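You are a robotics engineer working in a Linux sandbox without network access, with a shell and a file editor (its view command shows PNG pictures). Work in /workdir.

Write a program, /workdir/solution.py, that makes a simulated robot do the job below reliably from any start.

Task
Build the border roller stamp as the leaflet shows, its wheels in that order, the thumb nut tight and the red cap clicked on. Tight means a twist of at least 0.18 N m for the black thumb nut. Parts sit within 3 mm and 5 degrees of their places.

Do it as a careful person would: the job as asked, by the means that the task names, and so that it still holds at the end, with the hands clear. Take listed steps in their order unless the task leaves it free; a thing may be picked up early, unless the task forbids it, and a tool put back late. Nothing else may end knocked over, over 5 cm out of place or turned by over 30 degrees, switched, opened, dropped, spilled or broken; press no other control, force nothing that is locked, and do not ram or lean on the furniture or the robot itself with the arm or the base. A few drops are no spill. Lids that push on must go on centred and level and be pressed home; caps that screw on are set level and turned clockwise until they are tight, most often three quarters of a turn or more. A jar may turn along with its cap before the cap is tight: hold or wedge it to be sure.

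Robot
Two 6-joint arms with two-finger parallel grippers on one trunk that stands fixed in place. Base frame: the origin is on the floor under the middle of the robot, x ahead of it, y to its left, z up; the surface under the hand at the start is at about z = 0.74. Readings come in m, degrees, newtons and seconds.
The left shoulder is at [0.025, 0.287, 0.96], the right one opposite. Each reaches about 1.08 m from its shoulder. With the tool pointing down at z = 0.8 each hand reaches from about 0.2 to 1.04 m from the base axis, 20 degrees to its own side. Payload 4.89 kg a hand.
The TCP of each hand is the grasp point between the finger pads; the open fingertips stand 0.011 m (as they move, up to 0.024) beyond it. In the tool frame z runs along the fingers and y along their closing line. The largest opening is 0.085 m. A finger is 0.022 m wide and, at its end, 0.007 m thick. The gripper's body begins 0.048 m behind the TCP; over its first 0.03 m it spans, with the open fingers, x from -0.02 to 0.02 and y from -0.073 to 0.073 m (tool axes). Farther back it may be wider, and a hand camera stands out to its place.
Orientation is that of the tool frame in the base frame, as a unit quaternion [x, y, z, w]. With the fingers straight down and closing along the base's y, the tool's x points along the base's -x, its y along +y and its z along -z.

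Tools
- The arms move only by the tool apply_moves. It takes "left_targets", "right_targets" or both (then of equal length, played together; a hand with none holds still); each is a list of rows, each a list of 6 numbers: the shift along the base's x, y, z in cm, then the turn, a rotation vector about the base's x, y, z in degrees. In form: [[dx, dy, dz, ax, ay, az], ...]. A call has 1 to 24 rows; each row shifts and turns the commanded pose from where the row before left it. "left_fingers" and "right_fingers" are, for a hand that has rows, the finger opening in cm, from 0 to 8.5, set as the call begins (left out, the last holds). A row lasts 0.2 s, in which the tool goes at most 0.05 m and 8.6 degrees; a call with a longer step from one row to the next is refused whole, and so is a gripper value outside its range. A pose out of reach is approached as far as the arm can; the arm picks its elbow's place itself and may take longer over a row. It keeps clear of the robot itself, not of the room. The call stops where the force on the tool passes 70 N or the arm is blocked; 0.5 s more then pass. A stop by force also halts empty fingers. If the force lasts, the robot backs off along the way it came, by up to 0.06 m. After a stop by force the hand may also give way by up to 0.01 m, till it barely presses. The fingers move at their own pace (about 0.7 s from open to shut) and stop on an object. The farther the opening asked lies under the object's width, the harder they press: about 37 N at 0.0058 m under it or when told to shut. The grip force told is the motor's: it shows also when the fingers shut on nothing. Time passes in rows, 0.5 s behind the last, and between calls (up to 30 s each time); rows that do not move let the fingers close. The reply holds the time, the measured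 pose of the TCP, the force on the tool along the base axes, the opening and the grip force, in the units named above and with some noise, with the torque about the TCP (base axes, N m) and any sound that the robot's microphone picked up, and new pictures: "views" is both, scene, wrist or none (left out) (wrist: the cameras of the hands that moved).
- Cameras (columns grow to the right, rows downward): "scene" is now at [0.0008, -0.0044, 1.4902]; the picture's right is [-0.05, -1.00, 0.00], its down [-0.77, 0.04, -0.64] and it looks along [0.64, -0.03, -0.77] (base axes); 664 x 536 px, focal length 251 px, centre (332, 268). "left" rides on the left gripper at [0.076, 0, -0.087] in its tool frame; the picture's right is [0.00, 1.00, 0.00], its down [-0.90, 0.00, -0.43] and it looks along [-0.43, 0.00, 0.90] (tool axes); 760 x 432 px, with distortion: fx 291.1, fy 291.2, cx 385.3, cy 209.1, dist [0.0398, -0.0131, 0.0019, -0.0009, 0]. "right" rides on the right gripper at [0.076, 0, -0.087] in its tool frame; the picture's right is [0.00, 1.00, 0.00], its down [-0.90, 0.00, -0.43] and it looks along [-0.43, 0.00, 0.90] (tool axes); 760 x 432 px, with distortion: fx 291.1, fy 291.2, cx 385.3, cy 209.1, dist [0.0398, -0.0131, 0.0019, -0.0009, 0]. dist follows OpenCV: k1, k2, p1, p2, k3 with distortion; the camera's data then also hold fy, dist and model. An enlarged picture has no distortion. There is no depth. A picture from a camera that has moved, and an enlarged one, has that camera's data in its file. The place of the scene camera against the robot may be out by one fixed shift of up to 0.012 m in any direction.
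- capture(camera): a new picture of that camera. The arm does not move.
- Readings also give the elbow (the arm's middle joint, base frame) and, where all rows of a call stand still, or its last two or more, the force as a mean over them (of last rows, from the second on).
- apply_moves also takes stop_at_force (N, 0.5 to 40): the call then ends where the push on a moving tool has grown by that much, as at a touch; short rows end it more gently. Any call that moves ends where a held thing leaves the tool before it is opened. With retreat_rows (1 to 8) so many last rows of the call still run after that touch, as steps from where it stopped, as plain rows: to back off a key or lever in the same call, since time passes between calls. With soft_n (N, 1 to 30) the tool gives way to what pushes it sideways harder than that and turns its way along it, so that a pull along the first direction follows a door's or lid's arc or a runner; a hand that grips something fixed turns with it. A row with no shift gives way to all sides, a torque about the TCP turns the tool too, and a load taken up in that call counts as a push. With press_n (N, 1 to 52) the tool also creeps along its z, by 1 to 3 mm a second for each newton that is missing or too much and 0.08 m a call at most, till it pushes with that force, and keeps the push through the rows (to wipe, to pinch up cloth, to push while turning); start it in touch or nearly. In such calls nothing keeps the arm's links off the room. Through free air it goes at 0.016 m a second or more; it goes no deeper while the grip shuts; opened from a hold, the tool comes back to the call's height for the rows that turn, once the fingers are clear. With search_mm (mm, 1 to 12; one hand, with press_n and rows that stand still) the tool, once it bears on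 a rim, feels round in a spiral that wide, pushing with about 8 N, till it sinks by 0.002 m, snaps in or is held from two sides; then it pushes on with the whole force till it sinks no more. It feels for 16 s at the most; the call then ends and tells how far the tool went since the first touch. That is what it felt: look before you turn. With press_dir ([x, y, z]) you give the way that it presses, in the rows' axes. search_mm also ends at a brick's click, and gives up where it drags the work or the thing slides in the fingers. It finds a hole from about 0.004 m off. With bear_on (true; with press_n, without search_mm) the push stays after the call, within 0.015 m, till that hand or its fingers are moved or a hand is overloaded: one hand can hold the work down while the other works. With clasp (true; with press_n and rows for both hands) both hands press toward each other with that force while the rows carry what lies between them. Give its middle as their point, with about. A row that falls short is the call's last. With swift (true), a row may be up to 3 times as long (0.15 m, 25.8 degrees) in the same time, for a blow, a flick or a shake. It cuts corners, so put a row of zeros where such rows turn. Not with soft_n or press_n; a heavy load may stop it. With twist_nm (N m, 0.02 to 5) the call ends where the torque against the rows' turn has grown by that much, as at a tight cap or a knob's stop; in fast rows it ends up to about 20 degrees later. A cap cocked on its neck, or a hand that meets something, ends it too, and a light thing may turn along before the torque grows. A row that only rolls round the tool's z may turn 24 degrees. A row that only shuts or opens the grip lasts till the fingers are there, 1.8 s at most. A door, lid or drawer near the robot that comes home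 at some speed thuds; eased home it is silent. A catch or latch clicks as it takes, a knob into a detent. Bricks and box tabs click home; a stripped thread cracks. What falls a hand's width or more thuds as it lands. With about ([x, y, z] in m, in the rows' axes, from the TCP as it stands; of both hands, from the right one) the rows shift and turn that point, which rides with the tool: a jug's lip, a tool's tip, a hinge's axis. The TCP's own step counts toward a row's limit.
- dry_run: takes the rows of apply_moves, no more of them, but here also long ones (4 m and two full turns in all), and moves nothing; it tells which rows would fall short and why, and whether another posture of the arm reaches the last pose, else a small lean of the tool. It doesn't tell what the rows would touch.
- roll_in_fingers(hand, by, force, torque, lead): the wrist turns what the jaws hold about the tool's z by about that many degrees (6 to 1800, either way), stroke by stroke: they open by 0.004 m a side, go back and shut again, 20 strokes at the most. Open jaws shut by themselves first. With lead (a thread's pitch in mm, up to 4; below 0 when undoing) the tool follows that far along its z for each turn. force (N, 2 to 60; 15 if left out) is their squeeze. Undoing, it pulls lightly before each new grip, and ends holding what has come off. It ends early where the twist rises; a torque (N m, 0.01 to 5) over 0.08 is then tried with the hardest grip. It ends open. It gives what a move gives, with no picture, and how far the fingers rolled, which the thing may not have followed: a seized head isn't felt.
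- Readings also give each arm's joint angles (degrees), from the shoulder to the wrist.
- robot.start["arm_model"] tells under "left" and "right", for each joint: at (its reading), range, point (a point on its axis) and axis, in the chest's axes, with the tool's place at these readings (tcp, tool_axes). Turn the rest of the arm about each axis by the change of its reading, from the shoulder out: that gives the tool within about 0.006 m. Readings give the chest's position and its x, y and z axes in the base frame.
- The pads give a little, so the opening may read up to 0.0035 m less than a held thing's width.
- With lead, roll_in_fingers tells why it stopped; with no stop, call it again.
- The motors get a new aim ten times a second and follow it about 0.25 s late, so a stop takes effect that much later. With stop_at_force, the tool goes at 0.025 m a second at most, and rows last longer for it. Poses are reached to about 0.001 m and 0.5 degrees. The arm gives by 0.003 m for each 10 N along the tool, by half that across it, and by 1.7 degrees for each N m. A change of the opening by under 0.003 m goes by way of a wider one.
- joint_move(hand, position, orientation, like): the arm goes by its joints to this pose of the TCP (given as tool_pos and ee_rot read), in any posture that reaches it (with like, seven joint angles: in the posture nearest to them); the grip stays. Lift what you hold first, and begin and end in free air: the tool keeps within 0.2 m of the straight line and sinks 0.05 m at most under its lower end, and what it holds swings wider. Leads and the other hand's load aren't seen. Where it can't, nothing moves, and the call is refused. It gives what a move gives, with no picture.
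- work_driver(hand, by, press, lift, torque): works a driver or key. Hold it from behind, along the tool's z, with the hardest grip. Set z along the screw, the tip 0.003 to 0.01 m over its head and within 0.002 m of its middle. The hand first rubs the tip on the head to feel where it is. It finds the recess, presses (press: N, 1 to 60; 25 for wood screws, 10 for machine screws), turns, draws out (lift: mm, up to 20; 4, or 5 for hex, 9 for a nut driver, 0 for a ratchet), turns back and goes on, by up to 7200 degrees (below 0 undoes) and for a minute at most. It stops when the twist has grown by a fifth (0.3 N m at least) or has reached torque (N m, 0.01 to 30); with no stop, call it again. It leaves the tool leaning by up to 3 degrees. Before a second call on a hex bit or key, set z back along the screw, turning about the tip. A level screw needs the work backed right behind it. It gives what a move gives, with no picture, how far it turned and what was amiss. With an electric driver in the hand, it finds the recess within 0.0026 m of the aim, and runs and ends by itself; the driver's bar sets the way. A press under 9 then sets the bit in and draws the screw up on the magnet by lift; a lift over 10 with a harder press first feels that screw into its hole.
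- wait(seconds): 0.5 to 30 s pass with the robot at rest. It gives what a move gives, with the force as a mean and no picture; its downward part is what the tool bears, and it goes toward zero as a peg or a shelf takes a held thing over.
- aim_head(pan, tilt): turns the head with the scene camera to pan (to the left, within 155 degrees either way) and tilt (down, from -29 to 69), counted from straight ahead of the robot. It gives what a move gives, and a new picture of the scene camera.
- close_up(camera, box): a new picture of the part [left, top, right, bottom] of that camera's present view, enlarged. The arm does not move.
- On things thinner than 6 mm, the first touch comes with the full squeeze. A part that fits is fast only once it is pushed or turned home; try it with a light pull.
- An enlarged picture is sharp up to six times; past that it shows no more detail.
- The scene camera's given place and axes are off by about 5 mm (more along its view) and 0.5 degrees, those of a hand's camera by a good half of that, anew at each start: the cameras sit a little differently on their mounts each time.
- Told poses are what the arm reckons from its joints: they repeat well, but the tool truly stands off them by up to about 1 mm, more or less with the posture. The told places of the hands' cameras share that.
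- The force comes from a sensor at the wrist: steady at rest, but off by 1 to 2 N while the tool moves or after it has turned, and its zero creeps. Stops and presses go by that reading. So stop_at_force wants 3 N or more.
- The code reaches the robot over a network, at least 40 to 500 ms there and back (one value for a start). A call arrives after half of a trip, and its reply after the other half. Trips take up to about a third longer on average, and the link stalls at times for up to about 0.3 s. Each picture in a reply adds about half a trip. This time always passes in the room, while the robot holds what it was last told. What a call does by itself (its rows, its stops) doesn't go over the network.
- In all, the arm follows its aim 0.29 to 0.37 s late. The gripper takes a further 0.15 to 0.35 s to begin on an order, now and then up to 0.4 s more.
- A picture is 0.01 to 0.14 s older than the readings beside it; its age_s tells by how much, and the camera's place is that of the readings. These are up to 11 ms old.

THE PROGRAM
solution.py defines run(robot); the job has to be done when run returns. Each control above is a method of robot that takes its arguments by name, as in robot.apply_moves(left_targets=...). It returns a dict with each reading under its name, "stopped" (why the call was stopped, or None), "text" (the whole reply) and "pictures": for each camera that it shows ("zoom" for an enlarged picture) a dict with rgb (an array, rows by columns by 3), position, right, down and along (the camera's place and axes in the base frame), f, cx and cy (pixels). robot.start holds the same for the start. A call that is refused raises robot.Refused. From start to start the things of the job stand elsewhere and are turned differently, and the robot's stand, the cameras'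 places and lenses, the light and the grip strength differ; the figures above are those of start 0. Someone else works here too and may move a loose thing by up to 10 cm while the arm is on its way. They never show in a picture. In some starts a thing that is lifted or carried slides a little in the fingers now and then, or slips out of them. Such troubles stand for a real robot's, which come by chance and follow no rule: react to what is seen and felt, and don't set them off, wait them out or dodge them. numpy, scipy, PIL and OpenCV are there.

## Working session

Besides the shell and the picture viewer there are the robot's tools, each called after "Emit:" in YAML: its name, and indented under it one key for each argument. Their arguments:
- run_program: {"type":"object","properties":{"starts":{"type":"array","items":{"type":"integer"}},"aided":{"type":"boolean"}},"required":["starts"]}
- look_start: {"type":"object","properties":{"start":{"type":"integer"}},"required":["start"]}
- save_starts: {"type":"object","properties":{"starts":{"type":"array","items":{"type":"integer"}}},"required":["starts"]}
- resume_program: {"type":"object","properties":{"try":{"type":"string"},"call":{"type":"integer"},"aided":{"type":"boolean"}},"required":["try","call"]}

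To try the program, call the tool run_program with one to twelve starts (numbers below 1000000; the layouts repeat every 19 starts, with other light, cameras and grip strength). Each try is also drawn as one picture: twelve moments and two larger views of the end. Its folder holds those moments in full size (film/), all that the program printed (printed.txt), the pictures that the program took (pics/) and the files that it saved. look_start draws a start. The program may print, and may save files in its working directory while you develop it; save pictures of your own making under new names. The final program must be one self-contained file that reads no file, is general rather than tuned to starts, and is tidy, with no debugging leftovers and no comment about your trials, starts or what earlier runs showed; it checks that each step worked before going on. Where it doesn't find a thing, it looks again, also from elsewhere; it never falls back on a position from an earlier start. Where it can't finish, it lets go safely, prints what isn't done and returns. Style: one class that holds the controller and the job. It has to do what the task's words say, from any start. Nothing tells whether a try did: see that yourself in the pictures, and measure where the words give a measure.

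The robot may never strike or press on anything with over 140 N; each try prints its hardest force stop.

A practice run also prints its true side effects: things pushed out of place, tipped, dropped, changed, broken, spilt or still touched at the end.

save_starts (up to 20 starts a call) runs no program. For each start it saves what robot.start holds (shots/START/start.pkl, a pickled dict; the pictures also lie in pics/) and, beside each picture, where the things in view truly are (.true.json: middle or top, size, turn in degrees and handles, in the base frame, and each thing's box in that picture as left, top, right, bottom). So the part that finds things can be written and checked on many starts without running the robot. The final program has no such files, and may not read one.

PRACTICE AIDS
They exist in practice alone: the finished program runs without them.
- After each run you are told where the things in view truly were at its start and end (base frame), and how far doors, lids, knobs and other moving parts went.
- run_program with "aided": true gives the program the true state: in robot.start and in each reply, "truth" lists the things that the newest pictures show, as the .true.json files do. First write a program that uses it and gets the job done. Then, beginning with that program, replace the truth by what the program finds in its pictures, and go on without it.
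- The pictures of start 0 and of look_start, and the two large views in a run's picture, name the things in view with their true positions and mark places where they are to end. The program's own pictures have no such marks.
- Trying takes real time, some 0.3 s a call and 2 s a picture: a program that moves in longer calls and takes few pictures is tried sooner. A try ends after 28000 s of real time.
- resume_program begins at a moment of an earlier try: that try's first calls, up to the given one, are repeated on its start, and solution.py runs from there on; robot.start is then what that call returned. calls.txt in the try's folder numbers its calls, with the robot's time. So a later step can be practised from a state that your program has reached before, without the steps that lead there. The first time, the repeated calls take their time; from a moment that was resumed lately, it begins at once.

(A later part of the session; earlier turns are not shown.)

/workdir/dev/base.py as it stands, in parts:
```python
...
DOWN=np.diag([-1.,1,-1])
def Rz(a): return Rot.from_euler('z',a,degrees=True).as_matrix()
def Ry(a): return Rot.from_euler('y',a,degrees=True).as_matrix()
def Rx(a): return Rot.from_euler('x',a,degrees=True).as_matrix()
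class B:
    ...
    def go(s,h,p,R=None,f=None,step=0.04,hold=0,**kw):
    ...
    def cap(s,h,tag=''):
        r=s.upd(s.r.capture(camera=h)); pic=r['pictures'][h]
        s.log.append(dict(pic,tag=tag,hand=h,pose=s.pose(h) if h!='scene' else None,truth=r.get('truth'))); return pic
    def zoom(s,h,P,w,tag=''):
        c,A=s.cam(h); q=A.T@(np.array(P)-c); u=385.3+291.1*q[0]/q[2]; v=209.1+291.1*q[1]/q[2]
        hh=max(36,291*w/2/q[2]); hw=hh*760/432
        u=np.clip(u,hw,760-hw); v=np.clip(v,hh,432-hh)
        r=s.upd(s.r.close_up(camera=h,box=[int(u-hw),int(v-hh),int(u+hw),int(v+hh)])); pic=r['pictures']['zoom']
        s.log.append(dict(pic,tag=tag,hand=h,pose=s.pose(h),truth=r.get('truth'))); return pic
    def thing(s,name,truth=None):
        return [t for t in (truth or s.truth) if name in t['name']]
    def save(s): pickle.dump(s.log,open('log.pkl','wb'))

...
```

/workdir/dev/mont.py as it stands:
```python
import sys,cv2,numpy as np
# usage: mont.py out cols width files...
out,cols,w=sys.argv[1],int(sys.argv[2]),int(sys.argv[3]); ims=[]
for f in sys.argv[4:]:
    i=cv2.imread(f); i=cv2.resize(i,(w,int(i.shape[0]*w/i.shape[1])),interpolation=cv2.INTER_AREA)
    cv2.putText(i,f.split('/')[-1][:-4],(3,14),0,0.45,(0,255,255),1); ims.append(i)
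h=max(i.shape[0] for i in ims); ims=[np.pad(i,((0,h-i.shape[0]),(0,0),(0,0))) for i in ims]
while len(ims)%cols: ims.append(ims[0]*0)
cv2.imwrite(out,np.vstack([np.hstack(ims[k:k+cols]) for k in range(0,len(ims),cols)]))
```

Emit:
resume_program:
  try: "005_start4"
  call: 157
  aided: true

```text
start 4: the program ran to its end; ended at 458 s after 21 calls; force stops 0; side effects: none; picture: runs/006_start4/film.png
truly, at the start (base frame, m): roller stamp frame middle [0.64, -0.086, 0.802], turned -90.0 degrees; green stamp wheel middle [0.709, -0.049, 0.754], turned -69.0 degrees; white spacer ring middle [0.529, -0.106, 0.753], turned 156.0 degrees; pink stamp wheel middle [0.531, 0.139, 0.754], turned -66.0 degrees; white spacer ring middle [0.744, -0.112, 0.753], turned 93.0 degrees; yellow stamp wheel middle [0.679, 0.12, 0.754], turned -165.0 degrees; white spacer ring middle [0.636, 0.047, 0.753], turned -20.0 degrees; purple stamp wheel middle [0.536, -0.013, 0.754], turned -54.0 degrees; white spacer ring middle [0.771, -0.207, 0.753], turned 20.0 degrees; orange stamp wheel middle [0.608, 0.335, 0.745], turned 162.0 degrees; black ink roller middle [0.815, 0.317, 0.781], turned 102.0 degrees; steel bridge plate middle [0.73, -0.28, 0.759], turned -90.0 degrees; black thumb nut middle [0.785, -0.325, 0.756], turned -86.0 degrees; red axle cap middle [0.365, -0.261, 0.745], turned 43.0 degrees; roller project board middle [0.66, -0.065, 0.748], turned -90.0 degrees
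truly, at the end (base frame, m): roller stamp frame middle [0.627, -0.083, 0.802], turned -100.0 degrees; green stamp wheel middle [0.641, -0.003, 0.759], turned -81.0 degrees; white spacer ring middle [0.641, -0.003, 0.768], turned 142.0 degrees; pink stamp wheel middle [0.641, -0.003, 0.777], turned -77.0 degrees; white spacer ring middle [0.641, -0.002, 0.803], turned 83.0 degrees; yellow stamp wheel middle [0.641, -0.003, 0.795], turned -176.0 degrees; white spacer ring middle [0.641, -0.003, 0.786], turned -31.0 degrees; purple stamp wheel middle [0.546, -0.064, 0.754], turned -55.0 degrees; white spacer ring middle [0.641, -0.003, 0.811], turned 9.0 degrees; orange stamp wheel middle [0.641, -0.003, 0.82], turned 151.0 degrees; black ink roller middle [0.634, -0.042, 0.795], turned 89.0 degrees; steel bridge plate middle [0.638, -0.022, 0.84], turned -100.0 degrees; black thumb nut middle [0.641, -0.003, 0.849], turned -100.0 degrees; red axle cap middle [0.365, -0.261, 0.745], turned 43.0 degrees; roller project board middle [0.66, -0.065, 0.748], turned -90.0 degrees; roller stamp leaflet middle [0.935, -0.065, 0.873], turned -90.0 degrees
est position: [-0.0001, 0.0, 0.96]
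chest axes: [[1.0, 0.0, 0.0], [0.0, 1.0, 0.0], [0.0, 0.0, 1.0]]
head pan, tilt: [4.5, 52.1]
fingers rolled: 940.0
strokes: 6
   TRUTH [('roller stamp frame', [0.633, -0.083, 0.802], -95.0, 0), ('black thumb nut', [0.64, -0.002, 0.85], -119.0, 0), ('red axle cap', [0.365, -0.261, 0.745], 43.0, 0)]
time_s: 445.0
left_tool_pos: [0.5002, 0.3497, 0.9502]
left_ee_rot: [0.708, 0.707, 0.002, 0.003]
left_ft_force: [0.8, -0.3, -0.9]
left_mean force: [0.58, -0.16, -0.75]
left_ft_torque: [0.04, 0.11, -0.02]
left_finger_gap: 0.0381
left_grip_force: 0.2
left_joint angles: [-8.5, -2.4, 0.0, 121.9, 119.9, 89.8, -98.6]
left_elbow: [0.0429, 0.4099, 1.385]
right_tool_pos: [0.6405, -0.0024, 0.8714]
right_ee_rot: [0.417, 0.909, 0.001, -0.002]
right_ft_force: [2.6, 2.6, 1.2]
right_mean force: [2.72, 2.71, 1.32]
right_ft_torque: [-0.43, 0.26, -0.04]
right_finger_gap: 0.0388
right_grip_force: 0.2
right_joint angles: [24.8, 37.2, 0.0, 81.0, 118.1, 89.7, 74.2]
right_elbow: [0.29, -0.3061, 1.2991]
chest position: [-0.0001, 0.0, 0.96]
chest axes: [[1.0, 0.0, 0.0], [0.0, 1.0, 0.0], [0.0, 0.0, 1.0]]
head pan, tilt: [4.5, 52.1]
fingers rolled: 303.0
strokes: 4
stopped: the twist at the wrist rose to the torque asked for
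   TRUTH [('roller stamp frame', [0.63, -0.083, 0.802], -98.0, 0), ('black thumb nut', [0.641, -0.003, 0.849], -98.0, 0), ('red axle cap', [0.365, -0.261, 0.745], 43.0, 0)]
time_s: 457.7
left_tool_pos: [0.5002, 0.3497, 0.9502]
left_ee_rot: [0.708, 0.707, 0.002, 0.003]
left_ft_force: [-0.1, 0.1, -0.8]
left_mean force: [-0.01, 0.1, -0.73]
left_ft_torque: [0.01, -0.03, 0.0]
left_finger_gap: 0.0381
left_grip_force: 0.0
left_joint angles: [-8.5, -2.4, 0.0, 121.9, 119.9, 89.8, -98.6]
left_elbow: [0.0429, 0.4099, 1.385]
right_tool_pos: [0.6404, -0.0025, 0.8716]
right_ee_rot: [0.423, 0.906, 0.001, -0.002]
right_ft_force: [2.5, 2.4, 1.6]
right_mean force: [2.39, 2.29, 1.43]
right_ft_torque: [-0.41, 0.24, -0.03]
right_finger_gap: 0.0384
right_grip_force: 0.1
right_joint angles: [24.9, 37.2, 0.0, 81.0, 118.1, 89.8, 74.8]
right_elbow: [0.29, -0.3061, 1.2991]
chest position: [-0.0001, 0.0, 0.96]
chest axes: [[1.0, 0.0, 0.0], [0.0, 1.0, 0.0], [0.0, 0.0, 1.0]]
head pan, tilt: [4.5, 52.1]
fingers rolled: 0.0
strokes: 2
stopped: the twist at the wrist rose to the torque asked for
   TRUTH [('roller stamp frame', [0.627, -0.083, 0.802], -100.0, 0), ('black thumb nut', [0.641, -0.003, 0.849], -100.0, 0), ('red axle cap', [0.365, -0.261, 0.745], 43.0, 0)]
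```

```bash
cd /workdir; grep -v "^left_\|^chest\|^head\|elbow\|joint ang\|ee_rot\|mean force: \[.*\]$" runs/006_start4/printed.txt | cut -c1-420; cd runs/006_start4/pics;  Z=($(ls *zoom.png | tail -7)); python3 /workdir/dev/mont.py /workdir/pics/m.png 3 480 ${Z[@]:0:6}
```

```text
go right [ 0.785 -0.325  0.93 ] err mm [ 0.4  0.4 -0.1] rot [ 0.16  0.32 -0.16] F [-0.3, 0.6, 0.3] gap 0.0405 0.0  t 269.3
go right [ 0.785  -0.325   0.7878] err mm [ 1.1     0.3    -0.0667] rot [ 0.08  0.24 -0.16] F [-0.2, 0.2, 0.1] gap 0.0405 0.1  t 270.8
go right [ 0.785  -0.325   0.7758] err mm [1.     0.2    0.0333] rot [ 0.08  0.24 -0.16] F [0.4, -0.3, -0.1] gap 0.0405 0.2  t 272.0
go right [ 0.785  -0.325   0.7758] err mm [1.     0.2    0.1333] rot [0.08 0.24 0.16] F [0.3, 0.1, 0.4] gap 0.026 33.0  t 273.6
go right [ 0.785  -0.325   0.9023] err mm [ 0.9     0.5    -0.8667] rot [0.08 0.24 0.16] F [0.1, 0.6, -0.7] gap 0.026 32.8  t 275.1
go right [ 0.6388 -0.003   0.9023] err mm [ 0.7     0.7    -0.2667] rot [0.   0.16 0.16] F [-0.2, -0.3, -0.6] gap 0.026 33.4  t 277.6
go right [ 0.6388 -0.003   0.8863] err mm [ 0.8     0.1    -0.5667] rot [0.08 0.24 0.16] F [0.1, 0.3, 0.0] gap 0.026 33.5  t 278.6
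   TRUTH [('roller stamp frame', [0.638, -0.085, 0.802], -90.0, 0), ('black thumb nut', [0.639, -0.003, 0.866], -86.0, 1), ('red axle cap', [0.365, -0.261, 0.745], 43.0, 0)]
go right [ 0.6388 -0.003   0.8703] err mm [1.     0.     4.9333] rot [0.08 0.57 0.08] F [0.0, 0.2, 0.7] gap 0.026 32.7 stopped in row 15 (right hand): the force on the tool changed by as mu t 282.4
depth 0.0070666666666667766
   TRUTH [('roller stamp frame', [0.639, -0.084, 0.802], -91.0, 1), ('black thumb nut', [0.64, -0.003, 0.856], -86.0, 1), ('red axle cap', [0.365, -0.261, 0.745], 43.0, 0)]
go right [ 0.6388 -0.003   0.8752] err mm [ 1.2  0.  -0.1] rot [0.08 0.24 0.16] F [-0.2, -0.5, 4.2] gap 0.026 33.6  t 284.4
depth 0.0071666666666667656
['left_ft_torque: [0.04, -0.01, -0.01]', 'right_ft_torque: [-0.59, 0.16, -0.07]', "right joints allow a turn about the tool's z of: [60.0, -290.0]"] [0.6402, -0.0027, 0.8746]
   TRUTH [('roller stamp frame', [0.639, -0.084, 0.802], -91.0, 0), ('black thumb nut', [0.64, -0.002, 0.855], 94.0, 0), ('red axle cap', [0.365, -0.261, 0.745], 43.0, 0)]
time_s: 340.6
right_tool_pos: [0.6405, -0.0025, 0.8746]
right_ft_force: [3.1, 3.8, 1.6]
right_ft_torque: [-0.64, 0.29, -0.06]
right_finger_gap: 0.0384
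right_grip_force: 0.0
fingers rolled: 720.0
strokes: 5
   TRUTH [('roller stamp frame', [0.638, -0.083, 0.802], -92.0, 0), ('black thumb nut', [0.64, -0.002, 0.853], 98.0, 0), ('red axle cap', [0.365, -0.261, 0.745], 43.0, 0)]
time_s: 407.0
right_tool_pos: [0.6402, -0.0026, 0.8719]
right_ft_force: [4.0, 3.9, 1.7]
right_ft_torque: [-0.65, 0.41, -0.07]
right_finger_gap: 0.0384
right_grip_force: 0.1
fingers rolled: 940.0
strokes: 6
   TRUTH [('roller stamp frame', [0.633, -0.083, 0.802], -95.0, 0), ('black thumb nut', [0.64, -0.002, 0.85], -119.0, 0), ('red axle cap', [0.365, -0.261, 0.745], 43.0, 0)]
time_s: 445.0
right_tool_pos: [0.6405, -0.0024, 0.8714]
right_ft_force: [2.6, 2.6, 1.2]
right_ft_torque: [-0.43, 0.26, -0.04]
right_finger_gap: 0.0388
right_grip_force: 0.2
fingers rolled: 303.0
strokes: 4
stopped: the twist at the wrist rose to the torque asked for
   TRUTH [('roller stamp frame', [0.63, -0.083, 0.802], -98.0, 0), ('black thumb nut', [0.641, -0.003, 0.849], -98.0, 0), ('red axle cap', [0.365, -0.261, 0.745], 43.0, 0)]
time_s: 457.7
right_tool_pos: [0.6404, -0.0025, 0.8716]
right_ft_force: [2.5, 2.4, 1.6]
right_ft_torque: [-0.41, 0.24, -0.03]
right_finger_gap: 0.0384
right_grip_force: 0.1
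fingers rolled: 0.0
strokes: 2
stopped: the twist at the wrist rose to the torque asked for
   TRUTH [('roller stamp frame', [0.627, -0.083, 0.802], -100.0, 0), ('black thumb nut', [0.641, -0.003, 0.849], -100.0, 0), ('red axle cap', [0.365, -0.261, 0.745], 43.0, 0)]
```

View /workdir/pics/m.png

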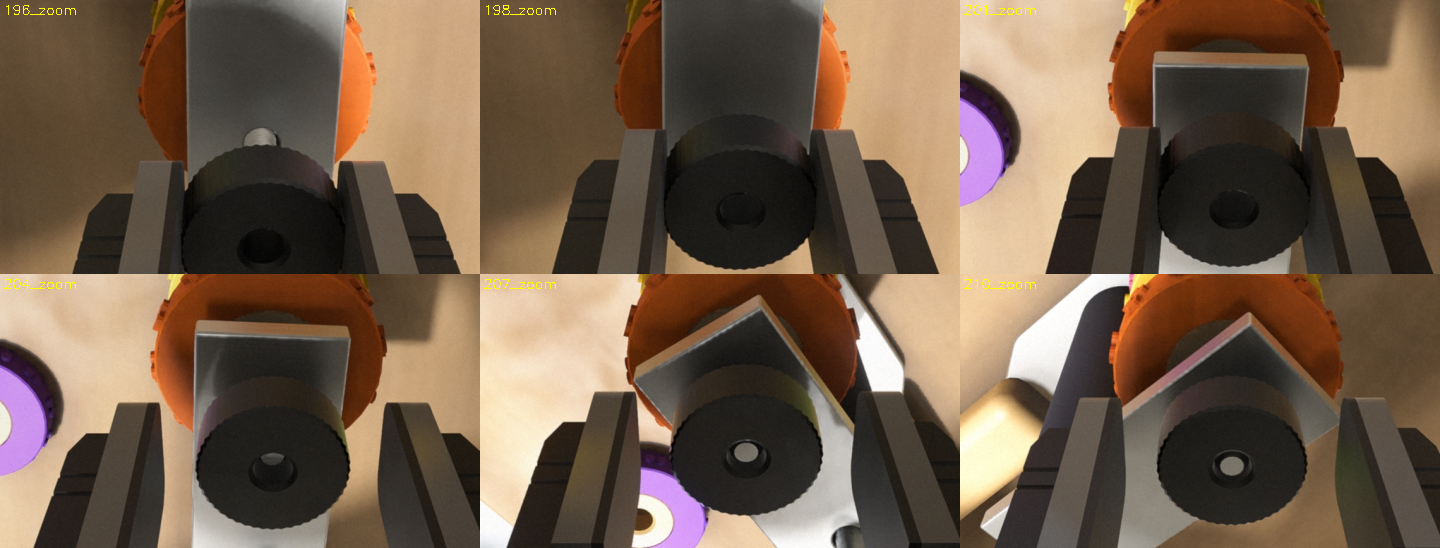

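```bash
cd /workdir; cat > dev/e5.py <<'E'
def run(robot):
    b=B(robot); T=b.truth
    park={'left':[0.36,0.44,1.0],'right':[0.36,-0.44,1.0]}
    for h in park: b.go(h,park[h],DOWN,step=0.049)
    sc=b.cap('scene','scene')
    def szoom(P,tag):
        q=(np.array(P)-sc['position'])@np.array([sc['right'],sc['down'],sc['along']]).T
        uv=q[:,:2]/q[:,2:]*sc['f']+[sc['cx'],sc['cy']]
        box=[int(x) for x in np.r_[uv.min(0),uv.max(0)]]
        r=robot.close_up(camera='scene',box=box)
        b.log.append(dict(r['pictures']['zoom'],tag=tag,hand='scene',truth=r.get('truth'),box=box)); return r
    for x0,x1 in ((0.30,0.66),(0.60,1.02)):
        for y0,y1 in ((-0.58,-0.16),(-0.21,0.21),(0.16,0.58)):
            szoom([[x,y,0.75] for x in (x0,x1) for y in (y0,y1)],'tile')
    bd=b.thing('board',T)[0]['centre']
    szoom([[bd[0]+0.16,bd[1]-0.3,0.74],[bd[0]+0.16,bd[1]+0.3,0.74],[bd[0]+0.36,bd[1]-0.3,1.04],[bd[0]+0.36,bd[1]+0.3,1.04]],'leaflet')
    T=b.log[0]['truth']
    parts=[t for t in T if not any(k in t['name'] for k in ('frame','board','leaflet'))]
    def cur(t):
        c=[x for x in b.truth if x['name']==t['name']]
        return min(c,key=lambda x:np.linalg.norm(np.array(x['centre'])-t['centre'])) if c else t
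    fr=b.thing('frame',T)[0]; ro=b.thing('ink roller',T)[0]
    for h,sg in (('left',1),('right',-1)):
        w=min(b.thing('wheel',T),key=lambda t:np.linalg.norm(np.array(t['centre'][:2])-[0.55,0.2*sg]))
        P=np.array(w['centre'])
        b.go(h,[P[0],P[1],0.89],DOWN,step=0.049); b.cap(h,'calwide'); w=cur(w); P=np.array(w['centre'])
        for yaw,pitch,roll,q in ((0,0,0,(0,-0.03,0.24)),(70,0,0,(0.11,-0.02,0.24)),(70,20,0,(0,-0.09,0.24)),(0,0,0,(0,0,0.38)),(0,-20,0,(0,0.02,0.27)),(-70,0,0,(-0.11,-0.02,0.24)),(-110,0,0,(0,-0.03,0.24))):
            R=Rz(yaw*sg)@Ry(pitch)@Rx(roll)@DOWN; a=np.radians(25.5)
            A=np.array([[0,1,0],[-np.cos(a),0,-np.sin(a)],[-np.sin(a),0,np.cos(a)]]).T
            p=P-R@(A@q+[.076,0,-.087]); p[2]=max(p[2],0.89)
            b.go(h,p,R,step=0.049,hold=1); b.zoom(h,P,0.075,'cal '+w['name'])
        for t in parts:
            if (t['centre'][1]>-0.02)!=(h=='left'): continue
            P=np.array(t['centre']); z=0.89 if 'ink roller' not in t['name'] else 0.93
            b.go(h,[P[0],P[1],z],DOWN,step=0.049); b.cap(h,'wide '+t['name']); t=cur(t); P=np.array(t['centre']); fr=cur(fr); ro=cur(ro)
            b.log[-1]['target']=t
            b.zoom(h,P,max(t['size'])+0.025,'hover '+t['name']); b.log[-1]['target']=t
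            ax=np.array(fr['centre'])-Rz(fr['yaw'])[:,0]*0.06
            tall=[ax]+([] if 'ink roller' in t['name'] else [np.array(ro['centre'])])
            if all(np.linalg.norm((x-P+[0.03,0,0])[:2])>0.125 for x in tall):
                b.go(h,[P[0],P[1],t['foot_top_z'][1]+0.04],DOWN,step=0.049,f=t['size'][1]*100+1.4)
                b.zoom(h,P,max(t['size'])+0.015,'pre '+t['name']); b.log[-1]['target']=t; b.log[-1]['gap']=b.st[h+'_finger_gap']
                b.go(h,[P[0],P[1],z],DOWN,step=0.049,f=8.5)
        fr=cur(fr); ax=np.array(fr['centre'])-Rz(fr['yaw'])[:,0]*0.06; c=np.array(fr['centre']); c[2]=0.77
        b.go(h,[c[0],c[1],0.93],DOWN,step=0.049); b.zoom(h,c,0.25,'frame0')
        for yaw,off in ((0,0.0),(-70*sg,0.04)):
            R=Rz(yaw)@DOWN
            b.go(h,np.r_[ax[:2],0.90]-R[:,0]*off,R,step=0.049); b.zoom(h,ax,0.11,'frame1')
        b.go(h,park[h],DOWN,step=0.049)
    b.save()
E
cat dev/base.py dev/e5.py > solution.py
```

```text
(no output)
```

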